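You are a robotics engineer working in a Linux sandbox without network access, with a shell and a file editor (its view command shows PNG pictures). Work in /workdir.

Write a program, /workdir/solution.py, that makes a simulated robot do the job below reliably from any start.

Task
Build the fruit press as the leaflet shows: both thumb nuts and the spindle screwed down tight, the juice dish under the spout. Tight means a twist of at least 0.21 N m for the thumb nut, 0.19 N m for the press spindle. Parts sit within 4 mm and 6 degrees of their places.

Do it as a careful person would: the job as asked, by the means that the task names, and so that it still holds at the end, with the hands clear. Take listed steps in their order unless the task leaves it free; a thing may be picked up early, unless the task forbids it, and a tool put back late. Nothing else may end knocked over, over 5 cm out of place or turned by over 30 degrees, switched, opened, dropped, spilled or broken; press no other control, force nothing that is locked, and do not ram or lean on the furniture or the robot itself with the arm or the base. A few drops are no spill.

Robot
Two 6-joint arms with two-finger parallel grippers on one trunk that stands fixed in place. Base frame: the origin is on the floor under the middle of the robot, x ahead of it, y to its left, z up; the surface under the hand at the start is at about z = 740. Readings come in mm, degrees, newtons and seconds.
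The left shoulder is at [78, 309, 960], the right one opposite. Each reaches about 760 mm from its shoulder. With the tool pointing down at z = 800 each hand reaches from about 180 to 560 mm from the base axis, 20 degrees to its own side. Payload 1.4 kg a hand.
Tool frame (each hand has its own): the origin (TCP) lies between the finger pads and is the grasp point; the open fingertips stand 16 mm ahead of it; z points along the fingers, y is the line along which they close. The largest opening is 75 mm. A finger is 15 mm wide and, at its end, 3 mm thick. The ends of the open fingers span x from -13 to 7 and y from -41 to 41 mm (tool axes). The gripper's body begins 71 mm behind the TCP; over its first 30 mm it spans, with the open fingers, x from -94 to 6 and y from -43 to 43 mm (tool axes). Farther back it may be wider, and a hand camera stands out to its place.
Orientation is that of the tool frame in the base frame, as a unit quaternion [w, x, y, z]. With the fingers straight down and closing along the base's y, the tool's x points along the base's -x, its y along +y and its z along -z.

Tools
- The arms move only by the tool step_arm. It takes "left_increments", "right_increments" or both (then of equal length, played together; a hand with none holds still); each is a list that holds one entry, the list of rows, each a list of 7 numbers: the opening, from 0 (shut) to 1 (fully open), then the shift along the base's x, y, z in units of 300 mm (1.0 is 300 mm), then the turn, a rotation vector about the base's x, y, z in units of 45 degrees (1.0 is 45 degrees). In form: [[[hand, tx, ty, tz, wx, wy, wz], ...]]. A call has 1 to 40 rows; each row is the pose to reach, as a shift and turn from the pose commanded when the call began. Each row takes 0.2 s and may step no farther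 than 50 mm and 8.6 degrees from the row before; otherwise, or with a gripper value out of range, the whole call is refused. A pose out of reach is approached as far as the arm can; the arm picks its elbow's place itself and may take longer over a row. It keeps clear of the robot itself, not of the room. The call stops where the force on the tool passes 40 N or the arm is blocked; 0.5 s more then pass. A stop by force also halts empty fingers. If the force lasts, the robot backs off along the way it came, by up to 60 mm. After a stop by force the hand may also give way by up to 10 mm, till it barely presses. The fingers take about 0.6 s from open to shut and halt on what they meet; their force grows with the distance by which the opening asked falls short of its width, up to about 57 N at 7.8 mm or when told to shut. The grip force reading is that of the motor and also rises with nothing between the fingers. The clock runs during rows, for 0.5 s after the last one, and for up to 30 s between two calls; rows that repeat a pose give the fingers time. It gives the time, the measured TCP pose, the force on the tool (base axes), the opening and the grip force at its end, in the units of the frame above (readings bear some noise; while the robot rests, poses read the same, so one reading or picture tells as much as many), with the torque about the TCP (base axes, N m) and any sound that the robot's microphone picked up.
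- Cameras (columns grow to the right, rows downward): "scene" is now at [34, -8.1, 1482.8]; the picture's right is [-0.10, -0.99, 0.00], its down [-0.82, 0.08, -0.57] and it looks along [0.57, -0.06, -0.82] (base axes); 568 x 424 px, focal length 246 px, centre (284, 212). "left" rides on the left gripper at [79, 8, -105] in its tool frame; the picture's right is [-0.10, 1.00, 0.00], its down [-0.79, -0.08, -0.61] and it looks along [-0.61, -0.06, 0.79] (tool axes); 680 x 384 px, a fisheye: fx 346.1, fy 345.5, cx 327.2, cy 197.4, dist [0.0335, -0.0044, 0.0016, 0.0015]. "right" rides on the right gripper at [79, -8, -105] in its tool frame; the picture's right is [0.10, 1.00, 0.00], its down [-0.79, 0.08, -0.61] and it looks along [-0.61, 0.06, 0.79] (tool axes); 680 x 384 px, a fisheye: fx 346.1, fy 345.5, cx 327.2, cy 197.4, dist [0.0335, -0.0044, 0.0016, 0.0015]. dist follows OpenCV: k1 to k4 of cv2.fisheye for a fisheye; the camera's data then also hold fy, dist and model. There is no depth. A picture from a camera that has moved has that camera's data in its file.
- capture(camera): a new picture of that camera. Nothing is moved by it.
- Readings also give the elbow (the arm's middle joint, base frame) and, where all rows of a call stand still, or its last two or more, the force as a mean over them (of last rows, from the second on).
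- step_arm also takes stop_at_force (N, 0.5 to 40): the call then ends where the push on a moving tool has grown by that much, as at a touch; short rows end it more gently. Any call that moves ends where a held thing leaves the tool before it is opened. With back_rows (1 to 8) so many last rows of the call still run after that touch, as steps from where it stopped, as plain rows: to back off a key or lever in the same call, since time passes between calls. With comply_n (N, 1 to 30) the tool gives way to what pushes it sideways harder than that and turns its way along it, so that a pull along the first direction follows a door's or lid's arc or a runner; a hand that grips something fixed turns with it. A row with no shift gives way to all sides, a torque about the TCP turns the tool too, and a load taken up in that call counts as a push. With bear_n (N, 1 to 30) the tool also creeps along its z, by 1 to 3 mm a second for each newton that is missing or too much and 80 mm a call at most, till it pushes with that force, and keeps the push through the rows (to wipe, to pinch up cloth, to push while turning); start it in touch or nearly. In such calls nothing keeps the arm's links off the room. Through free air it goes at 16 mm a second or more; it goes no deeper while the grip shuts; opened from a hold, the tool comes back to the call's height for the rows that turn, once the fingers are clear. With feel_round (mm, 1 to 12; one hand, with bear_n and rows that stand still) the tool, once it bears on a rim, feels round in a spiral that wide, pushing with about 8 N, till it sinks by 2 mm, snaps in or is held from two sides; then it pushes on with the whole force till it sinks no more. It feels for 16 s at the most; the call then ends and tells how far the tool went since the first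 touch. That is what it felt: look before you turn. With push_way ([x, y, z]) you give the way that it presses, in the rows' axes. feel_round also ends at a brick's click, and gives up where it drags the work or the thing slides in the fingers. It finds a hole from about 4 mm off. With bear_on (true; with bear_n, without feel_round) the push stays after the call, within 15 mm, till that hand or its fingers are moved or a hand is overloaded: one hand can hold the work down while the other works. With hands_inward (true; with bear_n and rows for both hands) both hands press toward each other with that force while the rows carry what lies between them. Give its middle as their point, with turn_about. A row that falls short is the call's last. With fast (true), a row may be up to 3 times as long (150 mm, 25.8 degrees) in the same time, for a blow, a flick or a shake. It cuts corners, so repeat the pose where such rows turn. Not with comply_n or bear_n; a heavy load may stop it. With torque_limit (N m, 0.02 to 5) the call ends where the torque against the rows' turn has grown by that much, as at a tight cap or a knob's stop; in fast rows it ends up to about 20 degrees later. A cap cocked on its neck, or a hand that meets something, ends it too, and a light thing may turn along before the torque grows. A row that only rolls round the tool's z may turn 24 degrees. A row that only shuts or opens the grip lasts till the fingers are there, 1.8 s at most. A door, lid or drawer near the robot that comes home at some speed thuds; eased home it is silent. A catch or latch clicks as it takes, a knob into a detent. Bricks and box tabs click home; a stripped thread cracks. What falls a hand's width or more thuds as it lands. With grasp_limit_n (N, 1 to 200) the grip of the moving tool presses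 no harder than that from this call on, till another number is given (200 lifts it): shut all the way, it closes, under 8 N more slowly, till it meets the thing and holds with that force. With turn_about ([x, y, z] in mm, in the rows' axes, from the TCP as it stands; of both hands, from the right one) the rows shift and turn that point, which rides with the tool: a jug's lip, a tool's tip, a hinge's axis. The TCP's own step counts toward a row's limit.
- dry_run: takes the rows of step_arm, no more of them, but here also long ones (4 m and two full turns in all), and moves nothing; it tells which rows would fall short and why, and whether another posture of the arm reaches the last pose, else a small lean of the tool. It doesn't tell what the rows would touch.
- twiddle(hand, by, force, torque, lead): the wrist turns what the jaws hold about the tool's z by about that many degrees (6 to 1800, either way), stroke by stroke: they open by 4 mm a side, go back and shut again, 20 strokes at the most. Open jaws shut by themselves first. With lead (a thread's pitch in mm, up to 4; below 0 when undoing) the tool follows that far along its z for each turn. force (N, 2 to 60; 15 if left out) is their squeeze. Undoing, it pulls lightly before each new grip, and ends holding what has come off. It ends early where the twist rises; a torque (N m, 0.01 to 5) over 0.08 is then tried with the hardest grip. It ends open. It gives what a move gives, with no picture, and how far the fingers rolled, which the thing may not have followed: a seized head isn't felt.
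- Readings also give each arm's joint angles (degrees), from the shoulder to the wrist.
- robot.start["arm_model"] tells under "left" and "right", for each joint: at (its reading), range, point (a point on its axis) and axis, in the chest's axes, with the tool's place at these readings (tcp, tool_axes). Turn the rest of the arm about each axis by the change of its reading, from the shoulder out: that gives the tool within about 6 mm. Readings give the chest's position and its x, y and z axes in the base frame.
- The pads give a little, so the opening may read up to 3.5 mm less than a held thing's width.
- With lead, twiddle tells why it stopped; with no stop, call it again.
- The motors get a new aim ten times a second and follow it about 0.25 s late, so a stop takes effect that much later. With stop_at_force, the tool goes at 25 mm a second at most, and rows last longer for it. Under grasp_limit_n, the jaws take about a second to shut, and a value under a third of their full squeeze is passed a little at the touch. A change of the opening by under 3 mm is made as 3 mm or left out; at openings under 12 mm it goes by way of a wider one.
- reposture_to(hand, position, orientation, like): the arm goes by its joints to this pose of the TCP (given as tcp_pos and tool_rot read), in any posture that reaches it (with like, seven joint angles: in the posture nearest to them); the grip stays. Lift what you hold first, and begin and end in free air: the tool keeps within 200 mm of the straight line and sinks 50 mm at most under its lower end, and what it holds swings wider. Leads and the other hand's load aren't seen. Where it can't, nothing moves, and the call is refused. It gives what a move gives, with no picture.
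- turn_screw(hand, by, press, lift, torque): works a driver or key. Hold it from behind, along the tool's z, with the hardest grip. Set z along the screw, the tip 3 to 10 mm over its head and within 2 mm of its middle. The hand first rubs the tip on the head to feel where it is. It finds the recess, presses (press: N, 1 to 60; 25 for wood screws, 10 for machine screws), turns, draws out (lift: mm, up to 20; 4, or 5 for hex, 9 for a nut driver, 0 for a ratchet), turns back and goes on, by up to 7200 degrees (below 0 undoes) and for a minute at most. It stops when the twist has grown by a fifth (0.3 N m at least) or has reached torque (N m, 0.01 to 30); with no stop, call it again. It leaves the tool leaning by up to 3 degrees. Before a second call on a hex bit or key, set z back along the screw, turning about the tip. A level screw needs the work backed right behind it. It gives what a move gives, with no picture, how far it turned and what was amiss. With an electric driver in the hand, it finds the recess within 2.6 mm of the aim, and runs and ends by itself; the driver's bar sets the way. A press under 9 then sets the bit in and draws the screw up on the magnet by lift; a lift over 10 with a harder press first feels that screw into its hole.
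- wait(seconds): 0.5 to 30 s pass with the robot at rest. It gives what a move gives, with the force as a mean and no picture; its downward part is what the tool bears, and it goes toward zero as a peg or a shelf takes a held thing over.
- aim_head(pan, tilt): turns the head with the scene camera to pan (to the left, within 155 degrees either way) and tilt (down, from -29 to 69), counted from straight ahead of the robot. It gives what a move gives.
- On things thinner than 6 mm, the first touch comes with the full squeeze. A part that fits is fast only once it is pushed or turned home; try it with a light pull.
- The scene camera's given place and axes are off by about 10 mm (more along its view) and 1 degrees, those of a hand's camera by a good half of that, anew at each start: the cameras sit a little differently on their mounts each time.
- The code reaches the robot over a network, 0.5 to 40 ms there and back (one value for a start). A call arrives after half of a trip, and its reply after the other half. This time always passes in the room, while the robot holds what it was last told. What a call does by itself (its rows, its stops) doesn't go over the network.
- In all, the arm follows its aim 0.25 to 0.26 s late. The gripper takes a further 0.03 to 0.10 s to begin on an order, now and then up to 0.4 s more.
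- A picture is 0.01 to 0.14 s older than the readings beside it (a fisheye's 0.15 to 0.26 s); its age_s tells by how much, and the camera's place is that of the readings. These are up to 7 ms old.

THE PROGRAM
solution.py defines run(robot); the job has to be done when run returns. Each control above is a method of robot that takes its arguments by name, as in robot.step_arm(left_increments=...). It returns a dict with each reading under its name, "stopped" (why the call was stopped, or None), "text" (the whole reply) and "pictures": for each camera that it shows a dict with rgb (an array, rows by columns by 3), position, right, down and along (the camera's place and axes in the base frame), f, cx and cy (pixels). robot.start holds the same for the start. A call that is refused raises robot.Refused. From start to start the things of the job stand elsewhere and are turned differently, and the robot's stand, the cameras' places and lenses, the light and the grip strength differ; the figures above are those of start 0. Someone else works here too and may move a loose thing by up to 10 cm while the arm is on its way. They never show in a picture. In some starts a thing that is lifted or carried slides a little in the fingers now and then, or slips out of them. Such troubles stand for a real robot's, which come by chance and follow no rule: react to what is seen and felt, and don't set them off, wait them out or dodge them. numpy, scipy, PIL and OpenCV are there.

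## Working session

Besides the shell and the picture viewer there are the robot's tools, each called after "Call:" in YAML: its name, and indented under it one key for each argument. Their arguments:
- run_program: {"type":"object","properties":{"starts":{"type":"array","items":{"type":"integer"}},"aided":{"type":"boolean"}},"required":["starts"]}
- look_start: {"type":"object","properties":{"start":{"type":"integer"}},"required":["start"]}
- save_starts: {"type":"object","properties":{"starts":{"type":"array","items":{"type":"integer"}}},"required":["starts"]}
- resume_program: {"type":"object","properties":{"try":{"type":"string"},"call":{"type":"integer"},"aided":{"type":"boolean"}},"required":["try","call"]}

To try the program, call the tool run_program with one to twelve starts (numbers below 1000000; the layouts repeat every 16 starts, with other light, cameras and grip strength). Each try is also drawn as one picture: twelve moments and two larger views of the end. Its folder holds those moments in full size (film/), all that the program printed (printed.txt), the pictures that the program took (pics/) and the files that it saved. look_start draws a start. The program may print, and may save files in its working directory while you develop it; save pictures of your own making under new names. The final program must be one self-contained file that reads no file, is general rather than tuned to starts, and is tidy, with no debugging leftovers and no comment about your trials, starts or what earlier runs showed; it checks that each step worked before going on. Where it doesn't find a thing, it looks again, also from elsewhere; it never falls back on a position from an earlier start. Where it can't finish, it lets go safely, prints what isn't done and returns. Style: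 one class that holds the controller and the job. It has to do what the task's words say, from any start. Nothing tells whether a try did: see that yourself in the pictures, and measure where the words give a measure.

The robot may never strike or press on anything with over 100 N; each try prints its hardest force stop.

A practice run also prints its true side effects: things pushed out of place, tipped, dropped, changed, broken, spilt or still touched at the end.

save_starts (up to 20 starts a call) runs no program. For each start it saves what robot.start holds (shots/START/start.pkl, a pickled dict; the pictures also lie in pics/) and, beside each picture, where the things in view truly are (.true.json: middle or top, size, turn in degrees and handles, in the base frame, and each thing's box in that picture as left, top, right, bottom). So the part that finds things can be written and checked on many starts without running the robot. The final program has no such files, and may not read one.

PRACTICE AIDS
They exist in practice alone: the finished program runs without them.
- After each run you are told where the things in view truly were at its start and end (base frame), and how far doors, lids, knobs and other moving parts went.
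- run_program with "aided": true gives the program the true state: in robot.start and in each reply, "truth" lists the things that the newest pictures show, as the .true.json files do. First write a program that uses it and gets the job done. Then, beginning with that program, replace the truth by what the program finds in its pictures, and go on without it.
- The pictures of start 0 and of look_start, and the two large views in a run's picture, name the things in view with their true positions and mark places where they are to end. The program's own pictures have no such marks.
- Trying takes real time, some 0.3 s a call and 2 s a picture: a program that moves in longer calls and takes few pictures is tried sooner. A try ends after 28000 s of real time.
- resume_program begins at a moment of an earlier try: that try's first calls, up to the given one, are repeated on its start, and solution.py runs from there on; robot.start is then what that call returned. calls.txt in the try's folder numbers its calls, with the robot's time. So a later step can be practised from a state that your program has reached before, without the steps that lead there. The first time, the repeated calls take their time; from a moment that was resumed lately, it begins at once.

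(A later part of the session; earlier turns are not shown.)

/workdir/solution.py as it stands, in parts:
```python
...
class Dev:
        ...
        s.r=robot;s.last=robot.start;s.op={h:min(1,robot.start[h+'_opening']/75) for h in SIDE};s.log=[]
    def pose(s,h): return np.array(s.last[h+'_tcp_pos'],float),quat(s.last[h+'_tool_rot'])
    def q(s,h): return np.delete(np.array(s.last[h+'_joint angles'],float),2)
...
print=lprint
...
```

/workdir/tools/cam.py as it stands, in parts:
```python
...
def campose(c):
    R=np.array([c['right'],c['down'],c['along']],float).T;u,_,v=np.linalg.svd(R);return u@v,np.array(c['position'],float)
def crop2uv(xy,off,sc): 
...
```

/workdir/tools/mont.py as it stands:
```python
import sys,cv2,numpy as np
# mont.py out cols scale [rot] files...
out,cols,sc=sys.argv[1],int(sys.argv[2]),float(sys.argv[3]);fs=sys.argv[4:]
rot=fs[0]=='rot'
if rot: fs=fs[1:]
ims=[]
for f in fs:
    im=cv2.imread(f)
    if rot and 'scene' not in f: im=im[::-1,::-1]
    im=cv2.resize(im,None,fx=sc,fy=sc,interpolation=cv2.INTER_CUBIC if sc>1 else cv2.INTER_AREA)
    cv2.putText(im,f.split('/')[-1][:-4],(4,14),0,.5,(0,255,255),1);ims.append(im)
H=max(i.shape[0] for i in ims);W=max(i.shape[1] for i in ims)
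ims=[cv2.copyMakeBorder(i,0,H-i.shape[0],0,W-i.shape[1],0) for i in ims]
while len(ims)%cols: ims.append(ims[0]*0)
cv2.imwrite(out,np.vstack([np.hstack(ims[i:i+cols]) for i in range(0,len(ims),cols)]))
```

Call:
run_program:
  starts: [2]
  aided: true

```text
start 2: the program ran to its end; ended at 77 s after 64 calls; force stops 0; side effects: none; picture: runs/006_start2/film.png
truly, at the start (base frame, mm): press base middle [507.0, 20.0, 836.0], turned -92.0 degrees; beech stave middle [576.0, 418.0, 787.0], turned -90.0 degrees; beech stave middle [576.0, 368.0, 787.0], turned -90.0 degrees; beech stave middle [576.0, 318.0, 787.0], turned -90.0 degrees; beech stave middle [576.0, 268.0, 787.0], turned -90.0 degrees; beech stave middle [576.0, 218.0, 787.0], turned -90.0 degrees; beech stave middle [511.0, 418.0, 787.0], turned -90.0 degrees; beech stave middle [511.0, 368.0, 787.0], turned -90.0 degrees; beech stave middle [511.0, 318.0, 787.0], turned -90.0 degrees; beech stave middle [511.0, 268.0, 787.0], turned -90.0 degrees; beech stave middle [511.0, 218.0, 787.0], turned -90.0 degrees; steel hoop middle [391.0, 268.0, 752.0], turned -90.0 degrees; pressing plate middle [538.0, -220.0, 789.0], turned -90.0 degrees; cross beam middle [343.0, -290.0, 753.0], turned -90.0 degrees; juice dish middle [374.0, 419.0, 761.0], turned -144.0 degrees; thumb nut middle [416.0, -169.0, 754.0], turned -87.0 degrees
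truly, at the end (base frame, mm): press base middle [507.0, 20.0, 836.0], turned -92.0 degrees; beech stave middle [576.0, 418.0, 787.0], turned -90.0 degrees; beech stave middle [576.0, 368.0, 787.0], turned -90.0 degrees; beech stave middle [576.0, 318.0, 787.0], turned -90.0 degrees; beech stave middle [576.0, 268.0, 787.0], turned -90.0 degrees; beech stave middle [576.0, 218.0, 787.0], turned -90.0 degrees; beech stave middle [511.0, 418.0, 787.0], turned -90.0 degrees; beech stave middle [511.0, 368.0, 787.0], turned -90.0 degrees; beech stave middle [511.0, 318.0, 787.0], turned -90.0 degrees; beech stave middle [511.0, 268.0, 787.0], turned -90.0 degrees; beech stave middle [511.0, 218.0, 787.0], turned -90.0 degrees; steel hoop middle [391.0, 268.0, 752.0], turned -90.0 degrees; pressing plate middle [538.0, -220.0, 789.0], turned -90.0 degrees; cross beam middle [343.0, -290.0, 753.0], turned -90.0 degrees; juice dish middle [374.0, 419.0, 761.0], turned -144.0 degrees; thumb nut middle [416.0, -169.0, 754.0], turned -87.0 degrees
```

```bash
cd /workdir; grep -v snap runs/006_start2/out.txt; P=runs/006_start2/pics; python3 tools/mont.py view/a.png 2 1.3 rot $(ls $P/*right.png | sed -n '2,9p')
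```

```text
arr [0.2 0.1 0.5] [-0.03 -0.21 -0.15] [3.9, -2.3, 2.2] 25.7
wait [ 0.  -0.3  0.1] [ 0.03 -0.11 -0.26] [-0.1, -0.7, -0.1] 26.7
wait [ 0.  -0.3  0. ] [ 0.03 -0.11 -0.26] [-0.2, 0.3, 0.5] 27.7
wait [ 0.  -0.2  0. ] [ 0.03 -0.11 -0.26] [-0.1, -0.1, -0.1] 28.7
wait [ 0.  -0.2  0. ] [ 0.03 -0.11 -0.26] [-0.2, 0.9, -0.2] 29.8
(1, 0, 0) [-0.9  0.  -0.1] [ 0.03 -0.11 -0.26] [-2.8, 0.2, -1.0] 30.5
(2, 0, 0) [-0.8  0.   0.8] [-0.   -0.22 -0.25] [-1.7, 0.9, -1.1] 31.2
(3, 0, 0) [-1.1 -0.7 -0.5] [ 0.03 -0.11 -0.26] [-1.6, 0.6, -0.6] 31.9
(3, 1, 0) [-0.3 -0.4  0. ] [ 0.   -0.07 -0.13] [-0.6, 0.2, -0.8] 32.7
(3, 2, 0) [ 0.1 -0.4  0.5] [-0.    0.04 -0.03] [3.4, -2.5, 0.9] 33.5
(3, 3, 0) [ 0.1 -1.4  0.2] [-0.    0.04 -0.03] [0.7, -0.8, 0.5] 34.2
(3, 3, -1) [-0.6 -0.4 -0.1] [0.14 0.16 0.02] [0.5, 0.3, 0.2] 35.0
(3, 3, -2) [-0.9 -0.4  0.1] [0.11 0.16 0.13] [1.3, -0.4, 1.3] 35.7
(3, 3, -3) [-0.5 -0.1  0.5] [0.08 0.06 0.13] [4.4, -2.6, 1.4] 36.4
(3, 3, -10) [-0.8 -0.2  0.4] [0.21 0.14 0.16] [2.0, -0.9, 1.9] 37.1
(3, 3, -10) [-0.8 -0.2  0.3] [0.11 0.16 0.13] [-0.4, -0.2, 1.4] 37.9
(3, 3, -10) [-0.8 -0.1  0.3] [0.11 0.16 0.13] [0.8, -0.7, 0.3] 38.6
(0, 0, 0) [ 0.5  1.5 -4.5] [0.2  0.37 0.  ] [-0.8, 1.9, -1.6] 39.3
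wait [ 0.5  1.4 -4.2] [0.2  0.37 0.  ] [-0.3, -0.4, -1.1] 40.9
(1, 0, 0) [ 0.5  0.8 -2. ] [0.14 0.16 0.02] [-0.6, 1.2, -0.5] 42.2
(2, 0, 0) [ 0.5  0.6 -0.1] [-0.    0.04 -0.03] [-1.0, 0.2, -0.4] 43.5
(3, 0, 0) [-0.2  0.8  0.1] [-0.03 -0.06 -0.02] [-0.9, 0.7, -1.0] 44.8
(3, 1, 0) [0.5 0.1 1. ] [ 0.05 -0.19  0.02] [-1.3, 1.2, -0.2] 46.2
(3, 2, 0) [ 0.6 -0.2  1.3] [ 0.04 -0.08  0.11] [-0.5, -0.4, 0.0] 47.5
(3, 3, 0) [ 0.7 -1.   1.3] [ 0.04 -0.08  0.11] [-0.3, 0.3, 0.3] 48.8
(3, 3, -1) [ 0.  -0.6 -0.1] [0.08 0.06 0.13] [0.6, -0.3, -0.5] 50.2
(3, 3, -2) [-0.7 -0.4 -0.7] [0.11 0.16 0.13] [1.1, 0.0, 0.2] 51.5
(3, 3, -3) [-0.6 -0.5  0.3] [0.11 0.16 0.13] [-0.3, -0.3, 0.0] 52.8
(3, 3, -10) [-0.1 -1.1  1.8] [ 0.04 -0.08  0.11] [1.3, -0.1, 1.3] 54.1
(3, 3, -10) [-0.1 -1.1  1.7] [ 0.04 -0.08  0.11] [0.0, 0.2, 0.3] 55.5
(3, 3, -10) [-0.1 -1.1  1.7] [ 0.04 -0.08  0.11] [1.2, 0.0, 0.3] 56.8
(0, 0, 0) [ 0.4  1.1 -4. ] [0.23 0.5  0.02] [-0.7, -0.2, -0.4] 58.1
wait [ 0.5  1.1 -4. ] [0.23 0.5  0.02] [0.9, 0.3, -0.5] 59.6
slow [0.1 0.2 0.3] [0.14 0.16 0.02] [0.7, -1.1, 0.5] 63.1
slow [0.7 0.4 1. ] [-0.    0.04 -0.03] [2.8, -1.6, 0.7] 66.6
slow [0.1 0.1 0.1] [ 0.04  0.18 -0.01] [1.2, -1.4, 0.9] 70.0
saf None [-0.2 -0.7 -0.5] [ 0.03  0.04 -0.14] [0.9, -0.6, 0.8] 72.3
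saf None [ 0.4 -0.5  2.8] [-0.03 -0.06 -0.02] [0.5, -0.6, 0.8] 74.5
saf None [-1.1  0.5 -0.5] [ 0.04  0.18 -0.01] [1.7, -0.7, 1.1] 76.8
```

View /workdir/view/a.png

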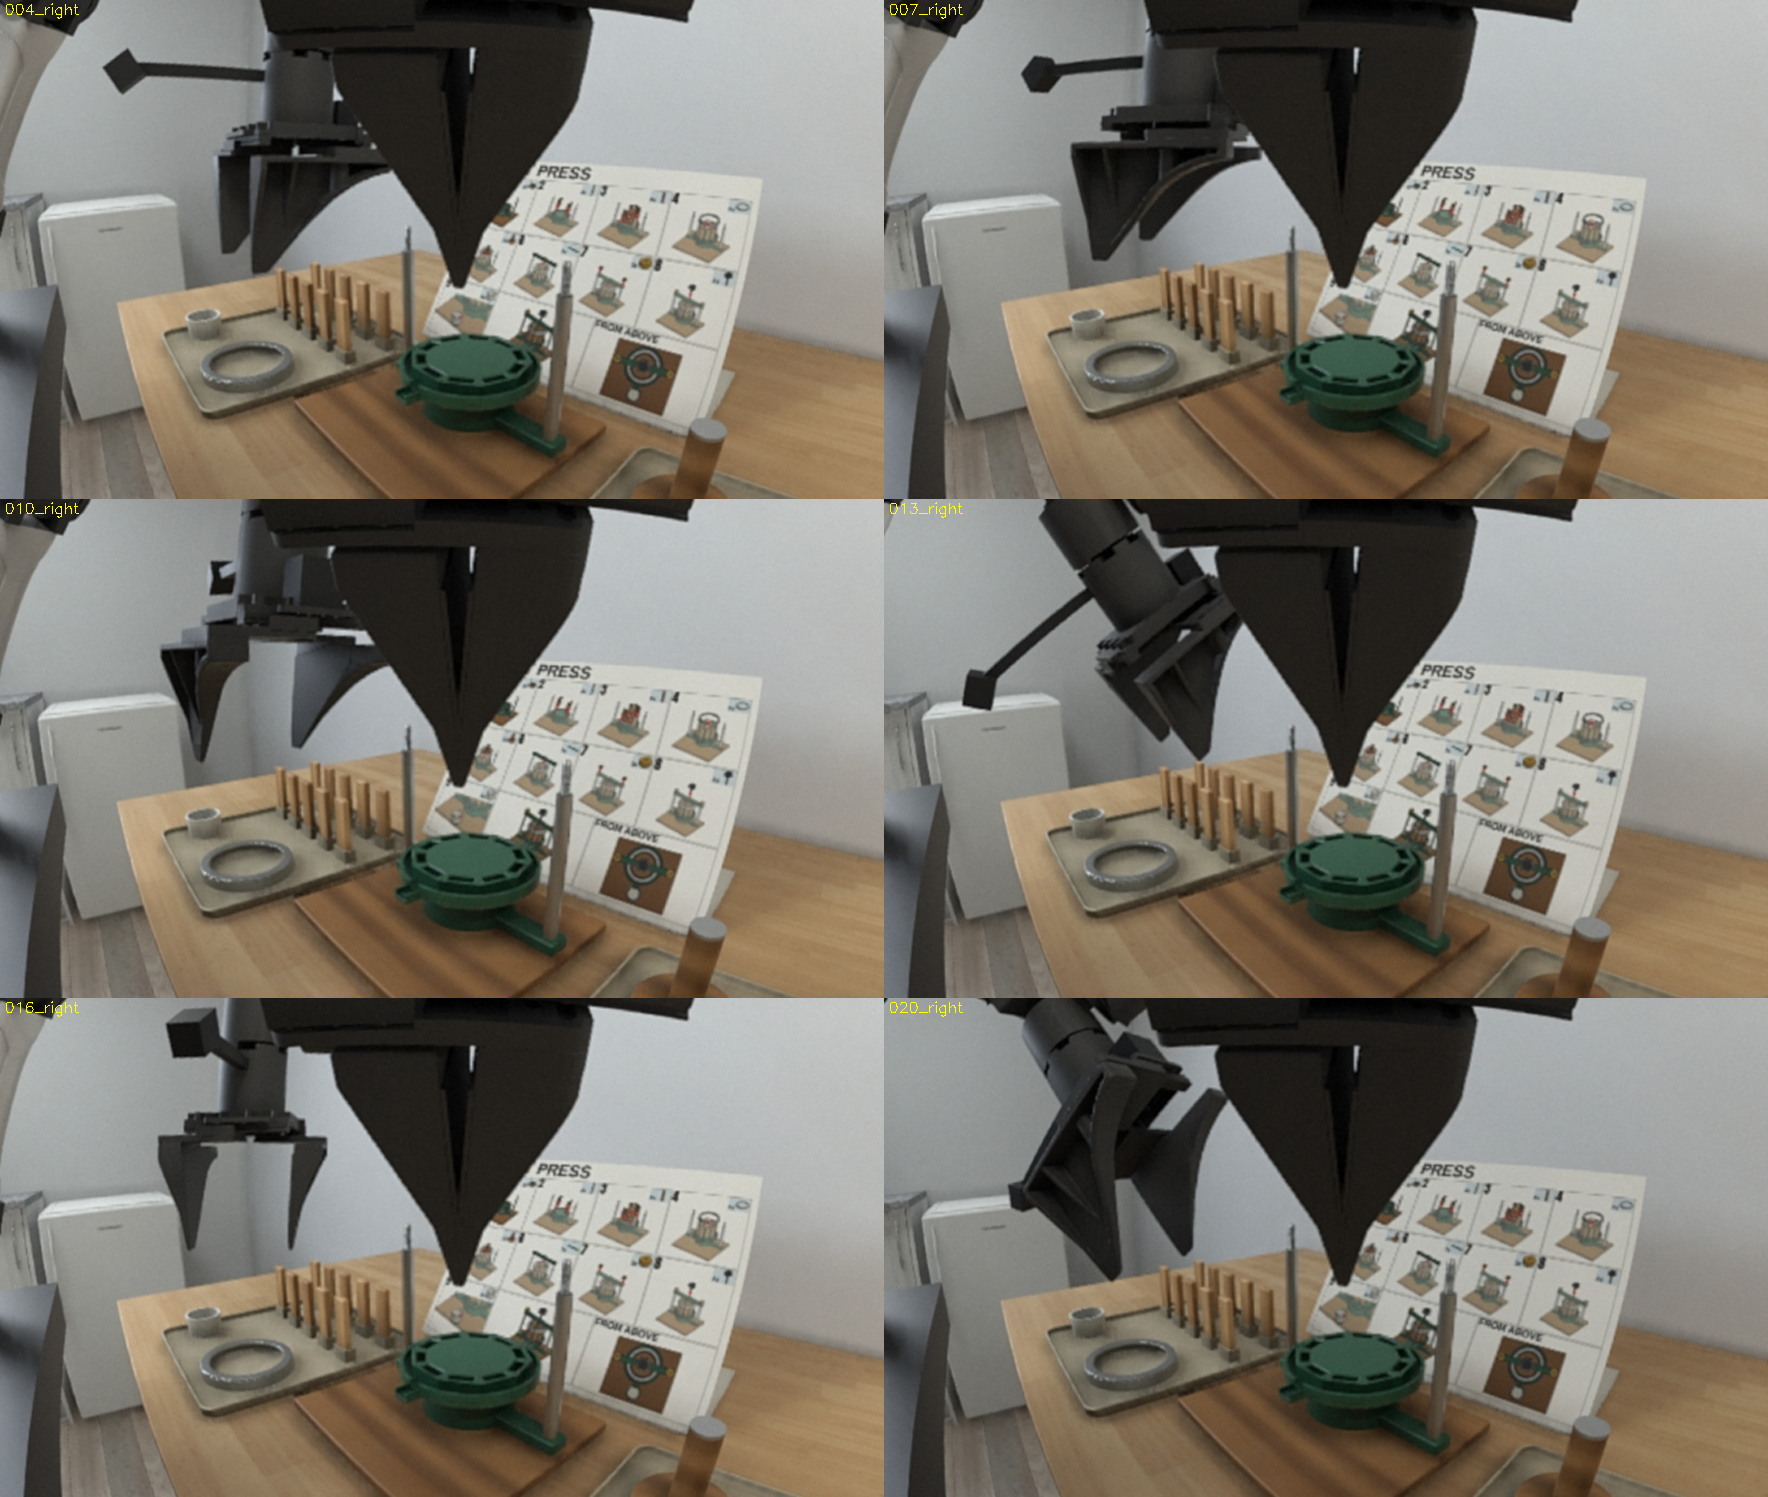

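```bash
cd /workdir; mkdir -p src
cat > src/a_geom.py <<'E'
import itertools
from types import SimpleNamespace

import cv2
import numpy as np
from scipy.spatial import ConvexHull
from scipy.spatial.transform import Rotation

# ---------------------------------------------------------------------------
# Poses: 4 x 4 matrices, lengths in mm, angles in degrees
# ---------------------------------------------------------------------------
UP = np.array([0.0, 0.0, 1.0])


def unit(v):
    v = np.asarray(v, float)
    return v / (np.linalg.norm(v, axis=-1, keepdims=True) + 1e-12)


def pose(point=(0, 0, 0), axes=None):
    result = np.eye(4)
    result[:3, 3] = point
    if axes is not None:
        result[:3, :3] = axes
    return result


def shift(x=0.0, y=0.0, z=0.0):
    return pose((x, y, z))


def spin(axis, degrees):
    """A turn about the x (0), y (1) or z (2) axis."""
    c, s = np.cos(np.radians(degrees)), np.sin(np.radians(degrees))
    i, j = (axis + 1) % 3, (axis + 2) % 3
    result = np.eye(4)
    result[i, i], result[i, j], result[j, i], result[j, j] = c, -s, s, c
    return result


def inverse(t):
    return pose(-t[:3, :3].T @ t[:3, 3], t[:3, :3].T)


def apply(t, points):
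    return np.asarray(points, float) @ t[:3, :3].T + t[:3, 3]


def nudge(t, step):
    """Shift t by step[:3] and turn it about its own origin by step[3:] (base axes)."""
    turn = cv2.Rodrigues(np.radians(np.asarray(step[3:], float)))[0]
    return pose(t[:3, 3] + step[:3], turn @ t[:3, :3])


def offset(a, b):
    """The step with which nudge takes a to b."""
    turn = Rotation.from_matrix(b[:3, :3] @ a[:3, :3].T).as_rotvec(degrees=True)
    return np.concatenate([b[:3, 3] - a[:3, 3], turn])


def lever(arm):
    """Turns a step about one point into the same motion about a point arm away."""
    result = np.eye(6)
    result[:3, 3:] = np.radians(np.cross(np.eye(3), arm)).T
    return result


def wrap(degrees):
    return (degrees + 180.0) % 360.0 - 180.0


def bearing(v):
    return float(np.degrees(np.arctan2(v[1], v[0])))


def flat(degrees):
    return np.array([np.cos(np.radians(degrees)), np.sin(np.radians(degrees)), 0.0])


def lean(t):
    """The angle between a pose's z axis and the vertical."""
    return float(np.degrees(np.arccos(np.clip(t[2, 2], -1, 1))))


def tool(point, heading, tilt):
    """Fingers closing level, leaning by tilt from straight down towards heading."""
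    return pose(point) @ spin(2, heading) @ spin(1, 180 - tilt)

E
cat > src/c_vision.py <<'E'

# ---------------------------------------------------------------------------
# Shapes: edge samples for matching, convex solids for hiding and for clearance
# ---------------------------------------------------------------------------
ANY, GREEN, BRIGHT, ORANGE, YELLOW, DARK, GREY, WOOD = range(8)
CUES = np.array([[0, 0, 0], [-1.6, 1.6, 0], [.33, .34, .33], [1.2, 0, -1.2], [.3, .7, -1.1],
                 [-.33, -.34, -.33], [-1.5, 0, 1.9], [1.6, -1.9, 0]], np.float32)


def samples(points, tangents, inward, face_a, face_b, cue, crease):
    """Rows of point, tangent, side where the cue is high, two face normals, cue, crease."""
    count = len(points)
    parts = [np.broadcast_to(p, (count, 3)) for p in (points, tangents, inward, face_a, face_b)]
    return np.hstack(parts + [np.full((count, 1), cue), np.full((count, 1), crease)])


def line(a, b, inward, face_a, face_b, cue, crease=1, gap=5.0):
    a, b = np.asarray(a, float), np.asarray(b, float)
    count = max(1, int(round(np.linalg.norm(b - a) / gap)))
    along = (np.arange(count)[:, None] + 0.5) / count
    return samples(a + along * (b - a), unit(b - a), inward, face_a, face_b, cue, crease)


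def circle(centre, radius, cue, count=24, face=UP):
    """A level circle on a face, with the cue high inside it."""
    out = np.array([flat(360 * (k + 0.5) / count) for k in range(count)])
    return shape([samples(centre + radius * out, np.cross(UP, out), -out, face, face, cue, 1)])


def shape(edges=(), solids=()):
    return SimpleNamespace(edges=np.vstack([np.zeros((0, 17)), *edges]), solids=list(solids))


def solid(corners, cue=ANY):
    planes = np.unique(ConvexHull(corners).equations.round(6), axis=0)
    return planes, cue


def join(*shapes):
    return shape([s.edges for s in shapes], [x for s in shapes for x in s.solids])


def placed(thing, t):
    edges = thing.edges.copy()
    edges[:, :15] = (edges[:, :15].reshape(-1, 3) @ t[:3, :3].T).reshape(-1, 15)
    edges[:, :3] += t[:3, 3]
    return shape([edges], [(planes @ inverse(t), cue) for planes, cue in thing.solids])


def prism(outline, low, high, cue, top_cue=None, gap=5.0, taper=1.0):
    """An upright convex prism; with top_cue the near edges of its top count as well."""
    outline = np.asarray(outline, float)
    foot = np.column_stack([outline * taper, np.full(len(outline), float(low))])
    head = np.column_stack([outline, np.full(len(outline), float(high))])
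    walls = unit(np.cross(np.roll(head, -1, 0) - head, head - foot))
    edges = []
    for k, wall in enumerate(walls):
        if cue is not None:
            edges += [line(head[k], head[k + 1 - len(head)], -wall - UP, wall, UP, cue, 0, gap),
                      line(foot[k], foot[k + 1 - len(foot)], UP - wall, wall, -UP, cue, 0, gap),
                      line(foot[k], head[k], -wall - walls[k - 1], wall, walls[k - 1], cue, 0, gap)]
        if top_cue is not None:
            edges.append(line(head[k], head[k + 1 - len(head)], -wall, wall, UP, top_cue, 1, gap))
    return shape(edges, [solid(np.vstack([foot, head]), ANY if cue is None else cue)])


def box(x0, x1, y0, y1, low, high, cue, **options):
    return prism([(x0, y0), (x1, y0), (x1, y1), (x0, y1)], low, high, cue, **options)


def polygon(radius, sides):
    return radius * np.array([flat(360 * (k + 0.5) / sides)[:2] for k in range(sides)])


def cylinder(radius, low, high, cue, at=(0, 0), sides=24, **options):
    outline = polygon(radius * 2 / (1 + np.cos(np.pi / sides)), sides)
    return placed(prism(outline, low, high, cue, **options), shift(*at))


def crossings(solids, eye, points, grow):
    """Where the rays from eye (0) to points (1) enter and leave each solid."""
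    planes = np.vstack([p for p, _ in solids]).astype(np.float32)
    starts = np.cumsum([0] + [len(p) for p, _ in solids[:-1]])
    slope = (points - eye).astype(np.float32) @ planes[:, :3].T
    slope[np.abs(slope) < 1e-6] = 1e-6
    at = (grow - planes[:, :3] @ eye - planes[:, 3]).astype(np.float32) / slope
    enter = np.maximum.reduceat(np.where(slope < 0, at, -np.inf), starts, axis=1)
    leave = np.minimum.reduceat(np.where(slope > 0, at, np.inf), starts, axis=1)
    return enter, leave


def hidden(solids, eye, points, grow):
    if not solids or not len(points):
        return np.zeros(len(points), bool)
    enter, leave = crossings(solids, eye, points, grow)
    return ((enter < leave) & (enter < 1) & (leave > 0)).any(axis=1)


# ---------------------------------------------------------------------------
# Pictures: projection and the fitting of shapes to edges
# ---------------------------------------------------------------------------
def make_view(picture, place):
    rgb = np.asarray(picture["rgb"], np.float32)
    lens = [picture["f"], picture.get("fy", picture["f"]), picture["cx"], picture["cy"]]
    return SimpleNamespace(rgb=rgb, soft=cv2.GaussianBlur(rgb, (0, 0), 0.7), place=place,
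                           lens=np.array(lens, float), dist=picture.get("dist"), cover=[])


def project(view, points):
    local = (points - view.place[:3, 3]) @ view.place[:3, :3]
    if view.dist is None:
        scale = 1 / np.maximum(local[..., 2], 1e-3)
    else:
        radius = np.hypot(local[..., 0], local[..., 1]) + 1e-9
        angle = np.arctan2(radius, local[..., 2])
        scale = angle * np.polyval([*view.dist[::-1], 1], np.minimum(angle, 1.4) ** 2) / radius
    return local[..., :2] * scale[..., None] * view.lens[:2] + view.lens[2:]


def rays(view, pixels):
    plane = (np.asarray(pixels, float) - view.lens[2:]) / view.lens[:2]
    radius = np.linalg.norm(plane, axis=-1, keepdims=True) + 1e-9
    angle = np.arctan(radius)
    if view.dist is not None:
        for _ in range(5):
            angle = radius / np.polyval([*view.dist[::-1], 1], angle ** 2)
    local = np.concatenate([plane / radius * np.sin(angle), np.cos(angle)], axis=-1)
    return local @ view.place[:3, :3].T


def on_level(view, pixels, height):
    """The points at that height which the pixels show."""
    way, eye = rays(view, pixels), view.place[:3, 3]
    return eye + way * (height - eye[2]) / np.minimum(way[..., 2:], -0.02)


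def in_picture(view, pixels, margin=4):
    size = np.array(view.rgb.shape[1::-1])
    return ((pixels > margin) & (pixels < size - 1 - margin)).all(axis=-1)


def pick(image, pixels):
    grid = np.asarray(pixels, np.float32).reshape(len(pixels), -1, 2)
    values = cv2.remap(image, grid, None, cv2.INTER_LINEAR, borderMode=cv2.BORDER_REPLICATE)
    return values.reshape(*pixels.shape[:-1], *image.shape[2:])


def visible_edges(view, thing, t, others=()):
    """Indices of the edge samples of a thing at pose t that the view shows."""
    eye = apply(inverse(t), view.place[:3, 3])
    edges = thing.edges
    towards = unit(eye - edges[:, :3])
    front_a = (towards * edges[:, 9:12]).sum(1) > 0
    front_b = (towards * edges[:, 12:15]).sum(1) > 0
    index = np.flatnonzero(np.where(edges[:, 16] > 0, front_a & front_b, front_a ^ front_b))
    index = index[np.abs((towards[index] * edges[index, 3:6]).sum(1)) < 0.97]
    index = index[in_picture(view, project(view, apply(t, edges[index, :3])))]
    if thing.solids and len(index):
        near = edges[index, :3] + towards[index] * 2.5 - unit(edges[index, 6:9]) * 0.4
        enter, leave = crossings(thing.solids, eye, near, -0.5)
        hit, cues = enter < leave, np.array([cue for _, cue in thing.solids])
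        alike = (cues == edges[index, 15:16]) & (cues != ANY) & (edges[index, 16:] == 0)
        index = index[~(hit & ((enter < 1) | alike)).any(axis=1)]
    points = apply(t, edges[index, :3] + towards[index] * 3)
    return index[~hidden(list(others) + view.cover, view.place[:3, 3], points, 1.0)]


def edge_frames(view, edges, t):
    """Pixels of edge samples, and their normals pointing to where the cue is high."""
    here = project(view, apply(t, edges[:, :3]))
    along = unit(project(view, apply(t, edges[:, :3] + 0.2 * edges[:, 3:6])) - here)
    across = along[:, ::-1] * [1, -1]
    inward = project(view, apply(t, edges[:, :3] + 0.2 * edges[:, 6:9])) - here
    return here, across * np.where((across * inward).sum(1) < 0, -1, 1)[:, None]


def contrast(slope, level, cues):
    """How strongly colour slopes answer their cues; 0.5 is a clear edge."""
    cues = cues.astype(int)
    value = np.einsum("nkc,nc->nk", slope, CUES[cues])
    value = np.where((cues == ANY)[:, None], np.sqrt((slope ** 2).mean(axis=2)) * 0.8, value)
    value = np.maximum(value, 0) / (level + 25.0)
    return value / (value + 0.03)


def edge_peaks(view, pixels, normals, cues, reach):
    """Offsets and strengths of the edges that cross each normal."""
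    steps = np.arange(-reach - 2, reach + 3, dtype=np.float32)
    grid = pixels[:, None] + steps[:, None] * normals[:, None]
    beside = normals[:, None, ::-1] * [1.3, -1.3]
    profile = sum(pick(view.soft, grid + k * beside) for k in (-1, 0, 1)) / 3
    level = profile.mean(axis=(1, 2))[:, None]
    strength = contrast((profile[:, 2:] - profile[:, :-2]) / 2, level, cues)
    raw = strength / (1 - strength)
    left, middle, right = raw[:, :-2], raw[:, 1:-1], raw[:, 2:]
    peak = (middle > left) & (middle >= right) & (strength[:, 1:-1] > 0.2)
    fine = 0.5 * (left - right) / np.minimum(left + right - 2 * middle, -1e-9)
    return steps[2:-2] + np.where(peak, fine, 0), np.where(peak, strength[:, 1:-1], 0)


def pixel_rates(view, points, origin):
    """Pixel motion of points for each of the six entries of a step about origin."""
    here = project(view, points)
    rates = np.stack([(project(view, points + 0.05 * e) - here) / 0.05 for e in np.eye(3)], axis=2)
    turning = np.radians(np.cross(np.eye(3)[None], (points - origin)[:, None]))
    return np.concatenate([rates, np.einsum("nij,nkj->nik", rates, turning)], axis=2)


def match_edges(view, thing, t, others, reach):
    index = visible_edges(view, thing, t, others)
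    if len(index) < 3:
        return None
    edges = thing.edges[index]
    pixels, normals = edge_frames(view, edges, t)
    places, strengths = edge_peaks(view, pixels, normals, edges[:, 15], reach)
    rates = np.einsum("ni,nij->nj", normals, pixel_rates(view, apply(t, edges[:, :3]), t[:3, 3]))
    return SimpleNamespace(view=view, index=index, pixels=pixels, normals=normals, places=places,
                           strengths=strengths, rates=rates)


def nearest_peaks(match, expected, width):
    miss = match.places - expected[:, None]
    merit = match.strengths ** 2 / (1 + (miss / width) ** 2) ** 2
    best = np.arange(len(miss)), merit.argmax(axis=1)
    return miss[best], merit[best], match.strengths[best]


def fit(views, thing, start, spread, others=(), reach=6, prior=None):
    """Move a thing's pose until its edges lie on those in the views.

    spread is the covariance of the pose around prior (start, if left out). The result has
    the pose, its covariance, and the share and the count of edge samples that were found.
    """
    prior = start if prior is None else prior
    stiffness = np.linalg.inv(spread)
    t, result = start, SimpleNamespace(pose=start, spread=spread, share=0.0, count=0, matches=[])
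    for widths in ((reach * .7, reach * .5, reach * .35, reach * .25), (2, 1.5, 1.2, 1), (1, .9, .9)):
        matches = [match_edges(v, thing, t, others, int(np.ceil(widths[0] / .7)) + 1) for v in views]
        matches = [m for m in matches if m]
        if not matches:
            break
        step, pull = np.zeros(6), offset(t, prior)
        for width in widths:
            normal, push, found = stiffness.copy(), stiffness @ (pull - step), []
            for m in matches:
                miss, merit, strength = nearest_peaks(m, m.rates @ step, max(width, 0.9))
                weight = merit * 3 / (1 + len(miss) / 60)
                normal += m.rates.T @ (m.rates * weight[:, None])
                push += m.rates.T @ (miss * weight)
                found.append((np.abs(miss) < 1.2) & (strength > 0.3))
            step += np.linalg.solve(normal, push)
        t, found = nudge(t, step), np.concatenate(found)
        result = SimpleNamespace(pose=t, spread=np.linalg.inv(normal), share=found.mean(),
                                 count=int(found.sum()), matches=matches)
    return result


def gradients(view):
    if not hasattr(view, "slopes"):
        smooth = cv2.GaussianBlur(view.rgb, (0, 0), 1.3)
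        view.slopes = [cv2.Sobel(smooth, -1, 1 - k, k) / 5 for k in (0, 1)]
        view.level = cv2.blur(view.rgb.mean(axis=2), (11, 11))
    return view.slopes


def search(view, thing, start, steps, others=(), most=220):
    """How well the thing's edges are found after each of the small steps from start."""
    index = visible_edges(view, thing, start, others)
    if len(index) < 6:
        return np.zeros(len(steps))
    edges = thing.edges[index[np.linspace(0, len(index) - 1, min(most, len(index))).astype(int)]]
    _, normals = edge_frames(view, edges, start)
    arms = edges[:, :3] @ start[:3, :3].T
    turns = Rotation.from_rotvec(steps[:, 3:], degrees=True).as_matrix()
    grid = project(view, np.einsum("kij,nj->nki", turns, arms) + start[:3, 3] + steps[:, :3])
    slope = sum(pick(g, grid) * normals[:, k, None, None] for k, g in enumerate(gradients(view)))
    merit = contrast(slope, pick(view.level, grid), edges[:, 15])
    return np.where(in_picture(view, grid, 1), merit, 0.2).mean(axis=0)


def locate(views, thing, start, spread, others=(), tries=3):
    """As fit, but first search the whole range that spread allows."""
    match = next(filter(None, (match_edges(v, thing, start, others, 1) for v in views)), None)
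    if match is None:
        return fit(views, thing, start, spread, others)
    root = np.linalg.cholesky(spread)
    _, sizes, ways = np.linalg.svd(match.rates @ root / np.sqrt(len(match.rates)), full_matrices=False)
    gap = 1.7
    while np.prod(2 * np.floor(2.6 * sizes / gap) + 1) > 9000:
        gap *= 1.1
    ticks = [np.arange(-n, n + 1) * gap / max(s, 1e-6) for s, n in zip(sizes, np.floor(2.6 * sizes / gap))]
    draws = np.array(list(itertools.product(*ticks)))
    draws = draws[np.linalg.norm(draws, axis=1) < 3.0]
    steps = draws @ ways @ root.T
    merit = sum(search(v, thing, start, steps, others) for v in views) / len(views)
    merit -= 0.003 * (draws ** 2).sum(axis=1)
    results = []
    while len(results) < tries and merit.max() > -1:
        best = merit.argmax()
        results.append(fit(views, thing, nudge(start, steps[best]), spread, others, 3 + gap, start))
        merit[np.linalg.norm((draws - draws[best]) * sizes, axis=1) < 2.2 * gap] = -2
    return max(results, key=lambda r: r.share)

E
cat > tools/dv.py <<'E'
# dev utilities on top of src/
import pickle,json,time,sys,glob,os
for _f in sorted(glob.glob('/workdir/src/[a-e]_*.py')): exec(compile(open(_f).read(),_f,'exec'))
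np.set_printoptions(precision=2,suppress=True,linewidth=170)
def given(c):
    R=np.array([c['right'],c['down'],c['along']],float).T;u,_,v=np.linalg.svd(R);return pose(c['position'],u@v)
def tcp(r,h): q=r[h+'_tool_rot'];return pose(r[h+'_tcp_pos'],Rotation.from_quat([*q[1:],q[0]]).as_matrix())
def draw(view,items,sc=2,crop=None,others=(),text=''):
    im=cv2.resize(np.clip(view.rgb,0,255).astype(np.uint8)[:,:,::-1],None,fx=sc,fy=sc,interpolation=cv2.INTER_CUBIC).copy()
    for k,(th,t) in enumerate(items):
        m=match_edges(view,th,t,others,3)
        if m is None: continue
        miss,merit,st=nearest_peaks(m,np.zeros(len(m.index)),1)
        for u,e,s_ in zip(m.pixels,miss,st):
            c=(0,255,255) if abs(e)<1.2 and s_>.3 else (255,0,255)
            cv2.circle(im,tuple(((u+.5)*sc*16-8).round().astype(int).tolist()),int(9*max(1,sc/2)),c,-1,cv2.LINE_AA,4)
    if crop is not None: x0,y0,x1,y1=[int(v*sc) for v in crop];im=im[max(y0,0):y1,max(x0,0):x1]
    if view.dist is not None: im=im[::-1,::-1].copy()
    cv2.putText(im,text,(4,14),0,.5,(255,0,0),1)
    return im
def sheet(ims,cols,out='view/a.png'):
    H=max(i.shape[0] for i in ims);W=max(i.shape[1] for i in ims)
    ims=[cv2.copyMakeBorder(i,0,H-i.shape[0],0,W-i.shape[1],0) for i in ims]
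    while len(ims)%cols: ims.append(ims[0]*0)
    cv2.imwrite(out,np.vstack([np.hstack(ims[i:i+cols]) for i in range(0,len(ims),cols)]))
E
cat > tools/pm.py <<'E'
exec(open('/workdir/tools/dv.py').read())
G0=dict(ap=59,zt=812,ri=46.5,ro=56,sw=12,ch=1.2,Ro=72,Ri=68.5,zr=808,zu=796,rp=42,bl=118,bw=10,zb=766,z0=753,bx=-38,sx=-98,spw=9,zs0=798,zs1=806,py=106,pr=7,zsh=904,sr=4,bhx=110,bhy=125)
def press_shape(g):
    g=SimpleNamespace(**g);parts=[]
    for k in range(10):
        r0,r1,w,z,c=g.ri,g.ro,g.sw,g.zt,g.ch;E=[]
        for a,b,n,cnt in (((r0,-w),(r0,w),(1,0),4),((r1,-w),(r1,w),(-1,0),4),((r0,w),(r1,w),(0,-1),2),((r0,-w),(r1,-w),(0,1),2)):
            n=np.array([*n,0.]);a=np.array([*a,z]);b=np.array([*b,z]);gap=np.linalg.norm(b-a)/cnt
            E+=[line(a-c*UP,b-c*UP,n,n+UP,UP,DARK,1,gap),line(a-c*n,b-c*n,n,-n-UP,UP,DARK,1,gap)]
        E.append(line((g.ap,-16,z),(g.ap,16,z),(-1,0,0),UP,UP,BRIGHT,1,6.4))
        parts.append(placed(shape(E),spin(2,36*k)))
    rim=circle(g.zr*UP,g.Ri,DARK,60);rim.edges=rim.edges[np.r_[0:28,32:60]]
    gut=cylinder(g.Ro,g.zu,g.zr,GREEN,sides=60,gap=20)
    parts+=[rim,gut,prism(polygon(g.ap/np.cos(np.pi/10),10),g.zr,g.zt-g.ch-.01,None),cylinder(g.rp,g.z0,g.zu,GREEN,sides=40,gap=(g.zu-g.z0)/6),
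      box(-g.bw,g.bw,-g.bl,g.bl,g.z0,g.zb,GREEN,gap=6.3),box(g.sx,-66,-g.spw,g.spw,g.zs0,g.zs1,GREEN,gap=9.1),
      box(g.bx-g.bhx,g.bx+g.bhx,-g.bhy,g.bhy,740,g.z0,None)]
    c=[(g.bx-g.bhx,-g.bhy),(g.bx+g.bhx,-g.bhy),(g.bx+g.bhx,g.bhy),(g.bx-g.bhx,g.bhy)]
    for k in range(4):
        a,b=np.array([*c[k-1],g.z0]),np.array([*c[k],g.z0]);n=unit(np.cross(b-a,UP))
        parts.append(shape([line(a,b,-n,n,UP,WOOD,0,np.linalg.norm(b-a)/16)]))
    for s in(-1,1):
        parts+=[cylinder(g.pr,g.zb,g.zsh,ANY,(0,s*g.py),sides=16,gap=(g.zsh-g.zb)/18),cylinder(g.sr,g.zsh,933,ANY,(0,s*g.py),sides=12,gap=(933-g.zsh)/6)]
    return join(*parts)
def grip0(w):
    S=[]
    for s in(-1,1):
        S.append(solid([(x,s*(w/2+y),z) for x,z,t in ((8,18,5),(-15,18,5),(-96,-60,22),(-96,-72,22),(9,-72,25),(9,-45,22)) for y in(-2,t)]))
    S.append(box(-96,12,-50,50,-110,-58,None).solids[0])
    return shape([],S)
def green_blob(v):
    s=cv2.GaussianBlur(v.rgb,(0,0),1.5);m=((s[...,1]-s[...,0])/(s.mean(2)+20)>.12).astype(np.uint8)
    m=cv2.morphologyEx(m,cv2.MORPH_CLOSE,np.ones((7,7),np.uint8));d=cv2.distanceTransform(m,cv2.DIST_L2,3)
    n,l=cv2.connectedComponents((d>d.max()*.3).astype(np.uint8));y,x=np.nonzero(l==l.flat[d.argmax()]);return np.array([x.mean(),y.mean()])
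def cam_spread(v,origin,mm,deg):
    L=lever(origin-v.place[:3,3]);return L@np.diag([mm**2]*3+[deg**2]*3)@L.T
E
cat > tools/t.py <<'E'
exec(open('/workdir/tools/pm.py').read())
P=press_shape(G0);print(len(P.edges),sum(len(s[0]) for s in P.solids))
out=[];ims=[]
for s in (0,3,4,11):
  L=pickle.load(open(f'runs/005_start{s}/log.pkl','rb'))
  T=[t for t in L[0][4] if t['name']=='press base'][0]
  W=shift(*T['centre'][:2])@spin(2,T['yaw']+90)@shift(38);sh=[]
  for i,(tag,h,c,r,_) in enumerate(L):
    if tag!='press':continue
    v=make_view(c,given(c));v.cover=placed(grip0(r[h+'_opening']),tcp(r,h)).solids
    t0=time.time()
    W0=W@shift(z=810);P0=placed(P,shift(z=-810))
    f=locate([v],P0,W0,cam_spread(v,W0[:3,3],5,2.5),tries=6)
    g=locate([v],P0,f.pose,cam_spread(v,W0[:3,3],4,1.5))
    if g.share>f.share:f=g
    sh.append(round(float(f.share),2));out.append((s,i,h,W,W0@inverse(f.pose)@v.place,f.share))
    if i%17==3 and len(ims)<6: ims.append(draw(v,[(P0,f.pose)],1.4))
  print(s,time.time()-t0,sh)
pickle.dump(out,open('view/fit0.pkl','wb'));sheet(ims,2)
E
python3 tools/t.py
```

```text
1938 198
0 0.1896524429321289 [0.79, 0.68, 0.71, 0.8, 0.77, 0.68, 0.84, 0.63, 0.68, 0.64, 0.74, 0.79, 0.84, 0.78, 0.87, 0.79, 0.82, 0.71, 0.78, 0.77, 0.81, 0.74, 0.82, 0.79, 0.85, 0.78, 0.85, 0.8, 0.85, 0.78, 0.83, 0.75, 0.85, 0.8, 0.8, 0.83, 0.84, 0.88, 0.81, 0.83, 0.81, 0.87, 0.87, 0.83, 0.83, 0.86, 0.84, 0.79, 0.8, 0.74, 0.85, 0.88]
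3 0.18732476234436035 [0.85, 0.64, 0.77, 0.77, 0.78, 0.73, 0.73, 0.63, 0.74, 0.68, 0.66, 0.74, 0.75, 0.81, 0.7, 0.69, 0.86, 0.81, 0.77, 0.76, 0.77, 0.74, 0.88, 0.73, 0.74, 0.76, 0.8, 0.79, 0.85, 0.82, 0.85, 0.81, 0.82, 0.85, 0.8, 0.76, 0.85, 0.84, 0.84, 0.77, 0.74, 0.82, 0.84, 0.83, 0.87, 0.76, 0.89, 0.8, 0.76, 0.8, 0.79, 0.78]
4 0.15810346603393555 [0.68, 0.83, 0.82, 0.76, 0.78, 0.84, 0.64, 0.84, 0.82, 0.71, 0.81, 0.78, 0.84, 0.83, 0.84, 0.82, 0.8, 0.77, 0.82, 0.83, 0.77, 0.81, 0.67, 0.75, 0.77, 0.79, 0.83, 0.76, 0.78, 0.79, 0.88, 0.69, 0.84, 0.83, 0.84, 0.85, 0.85, 0.81, 0.78, 0.8, 0.85, 0.81, 0.76, 0.84, 0.89, 0.74, 0.78, 0.8, 0.82, 0.84, 0.83, 0.83]
11 0.18230748176574707 [0.79, 0.78, 0.77, 0.77, 0.79, 0.73, 0.82, 0.8, 0.79, 0.83, 0.82, 0.85, 0.85, 0.73, 0.79, 0.79, 0.85, 0.76, 0.74, 0.76, 0.85, 0.79, 0.79, 0.8, 0.82, 0.8, 0.84, 0.8, 0.76, 0.84, 0.88, 0.81, 0.86, 0.87, 0.83, 0.79, 0.8, 0.84, 0.79, 0.79, 0.81, 0.83, 0.77, 0.86, 0.84, 0.85, 0.83, 0.78, 0.81, 0.84, 0.77, 0.84]
```

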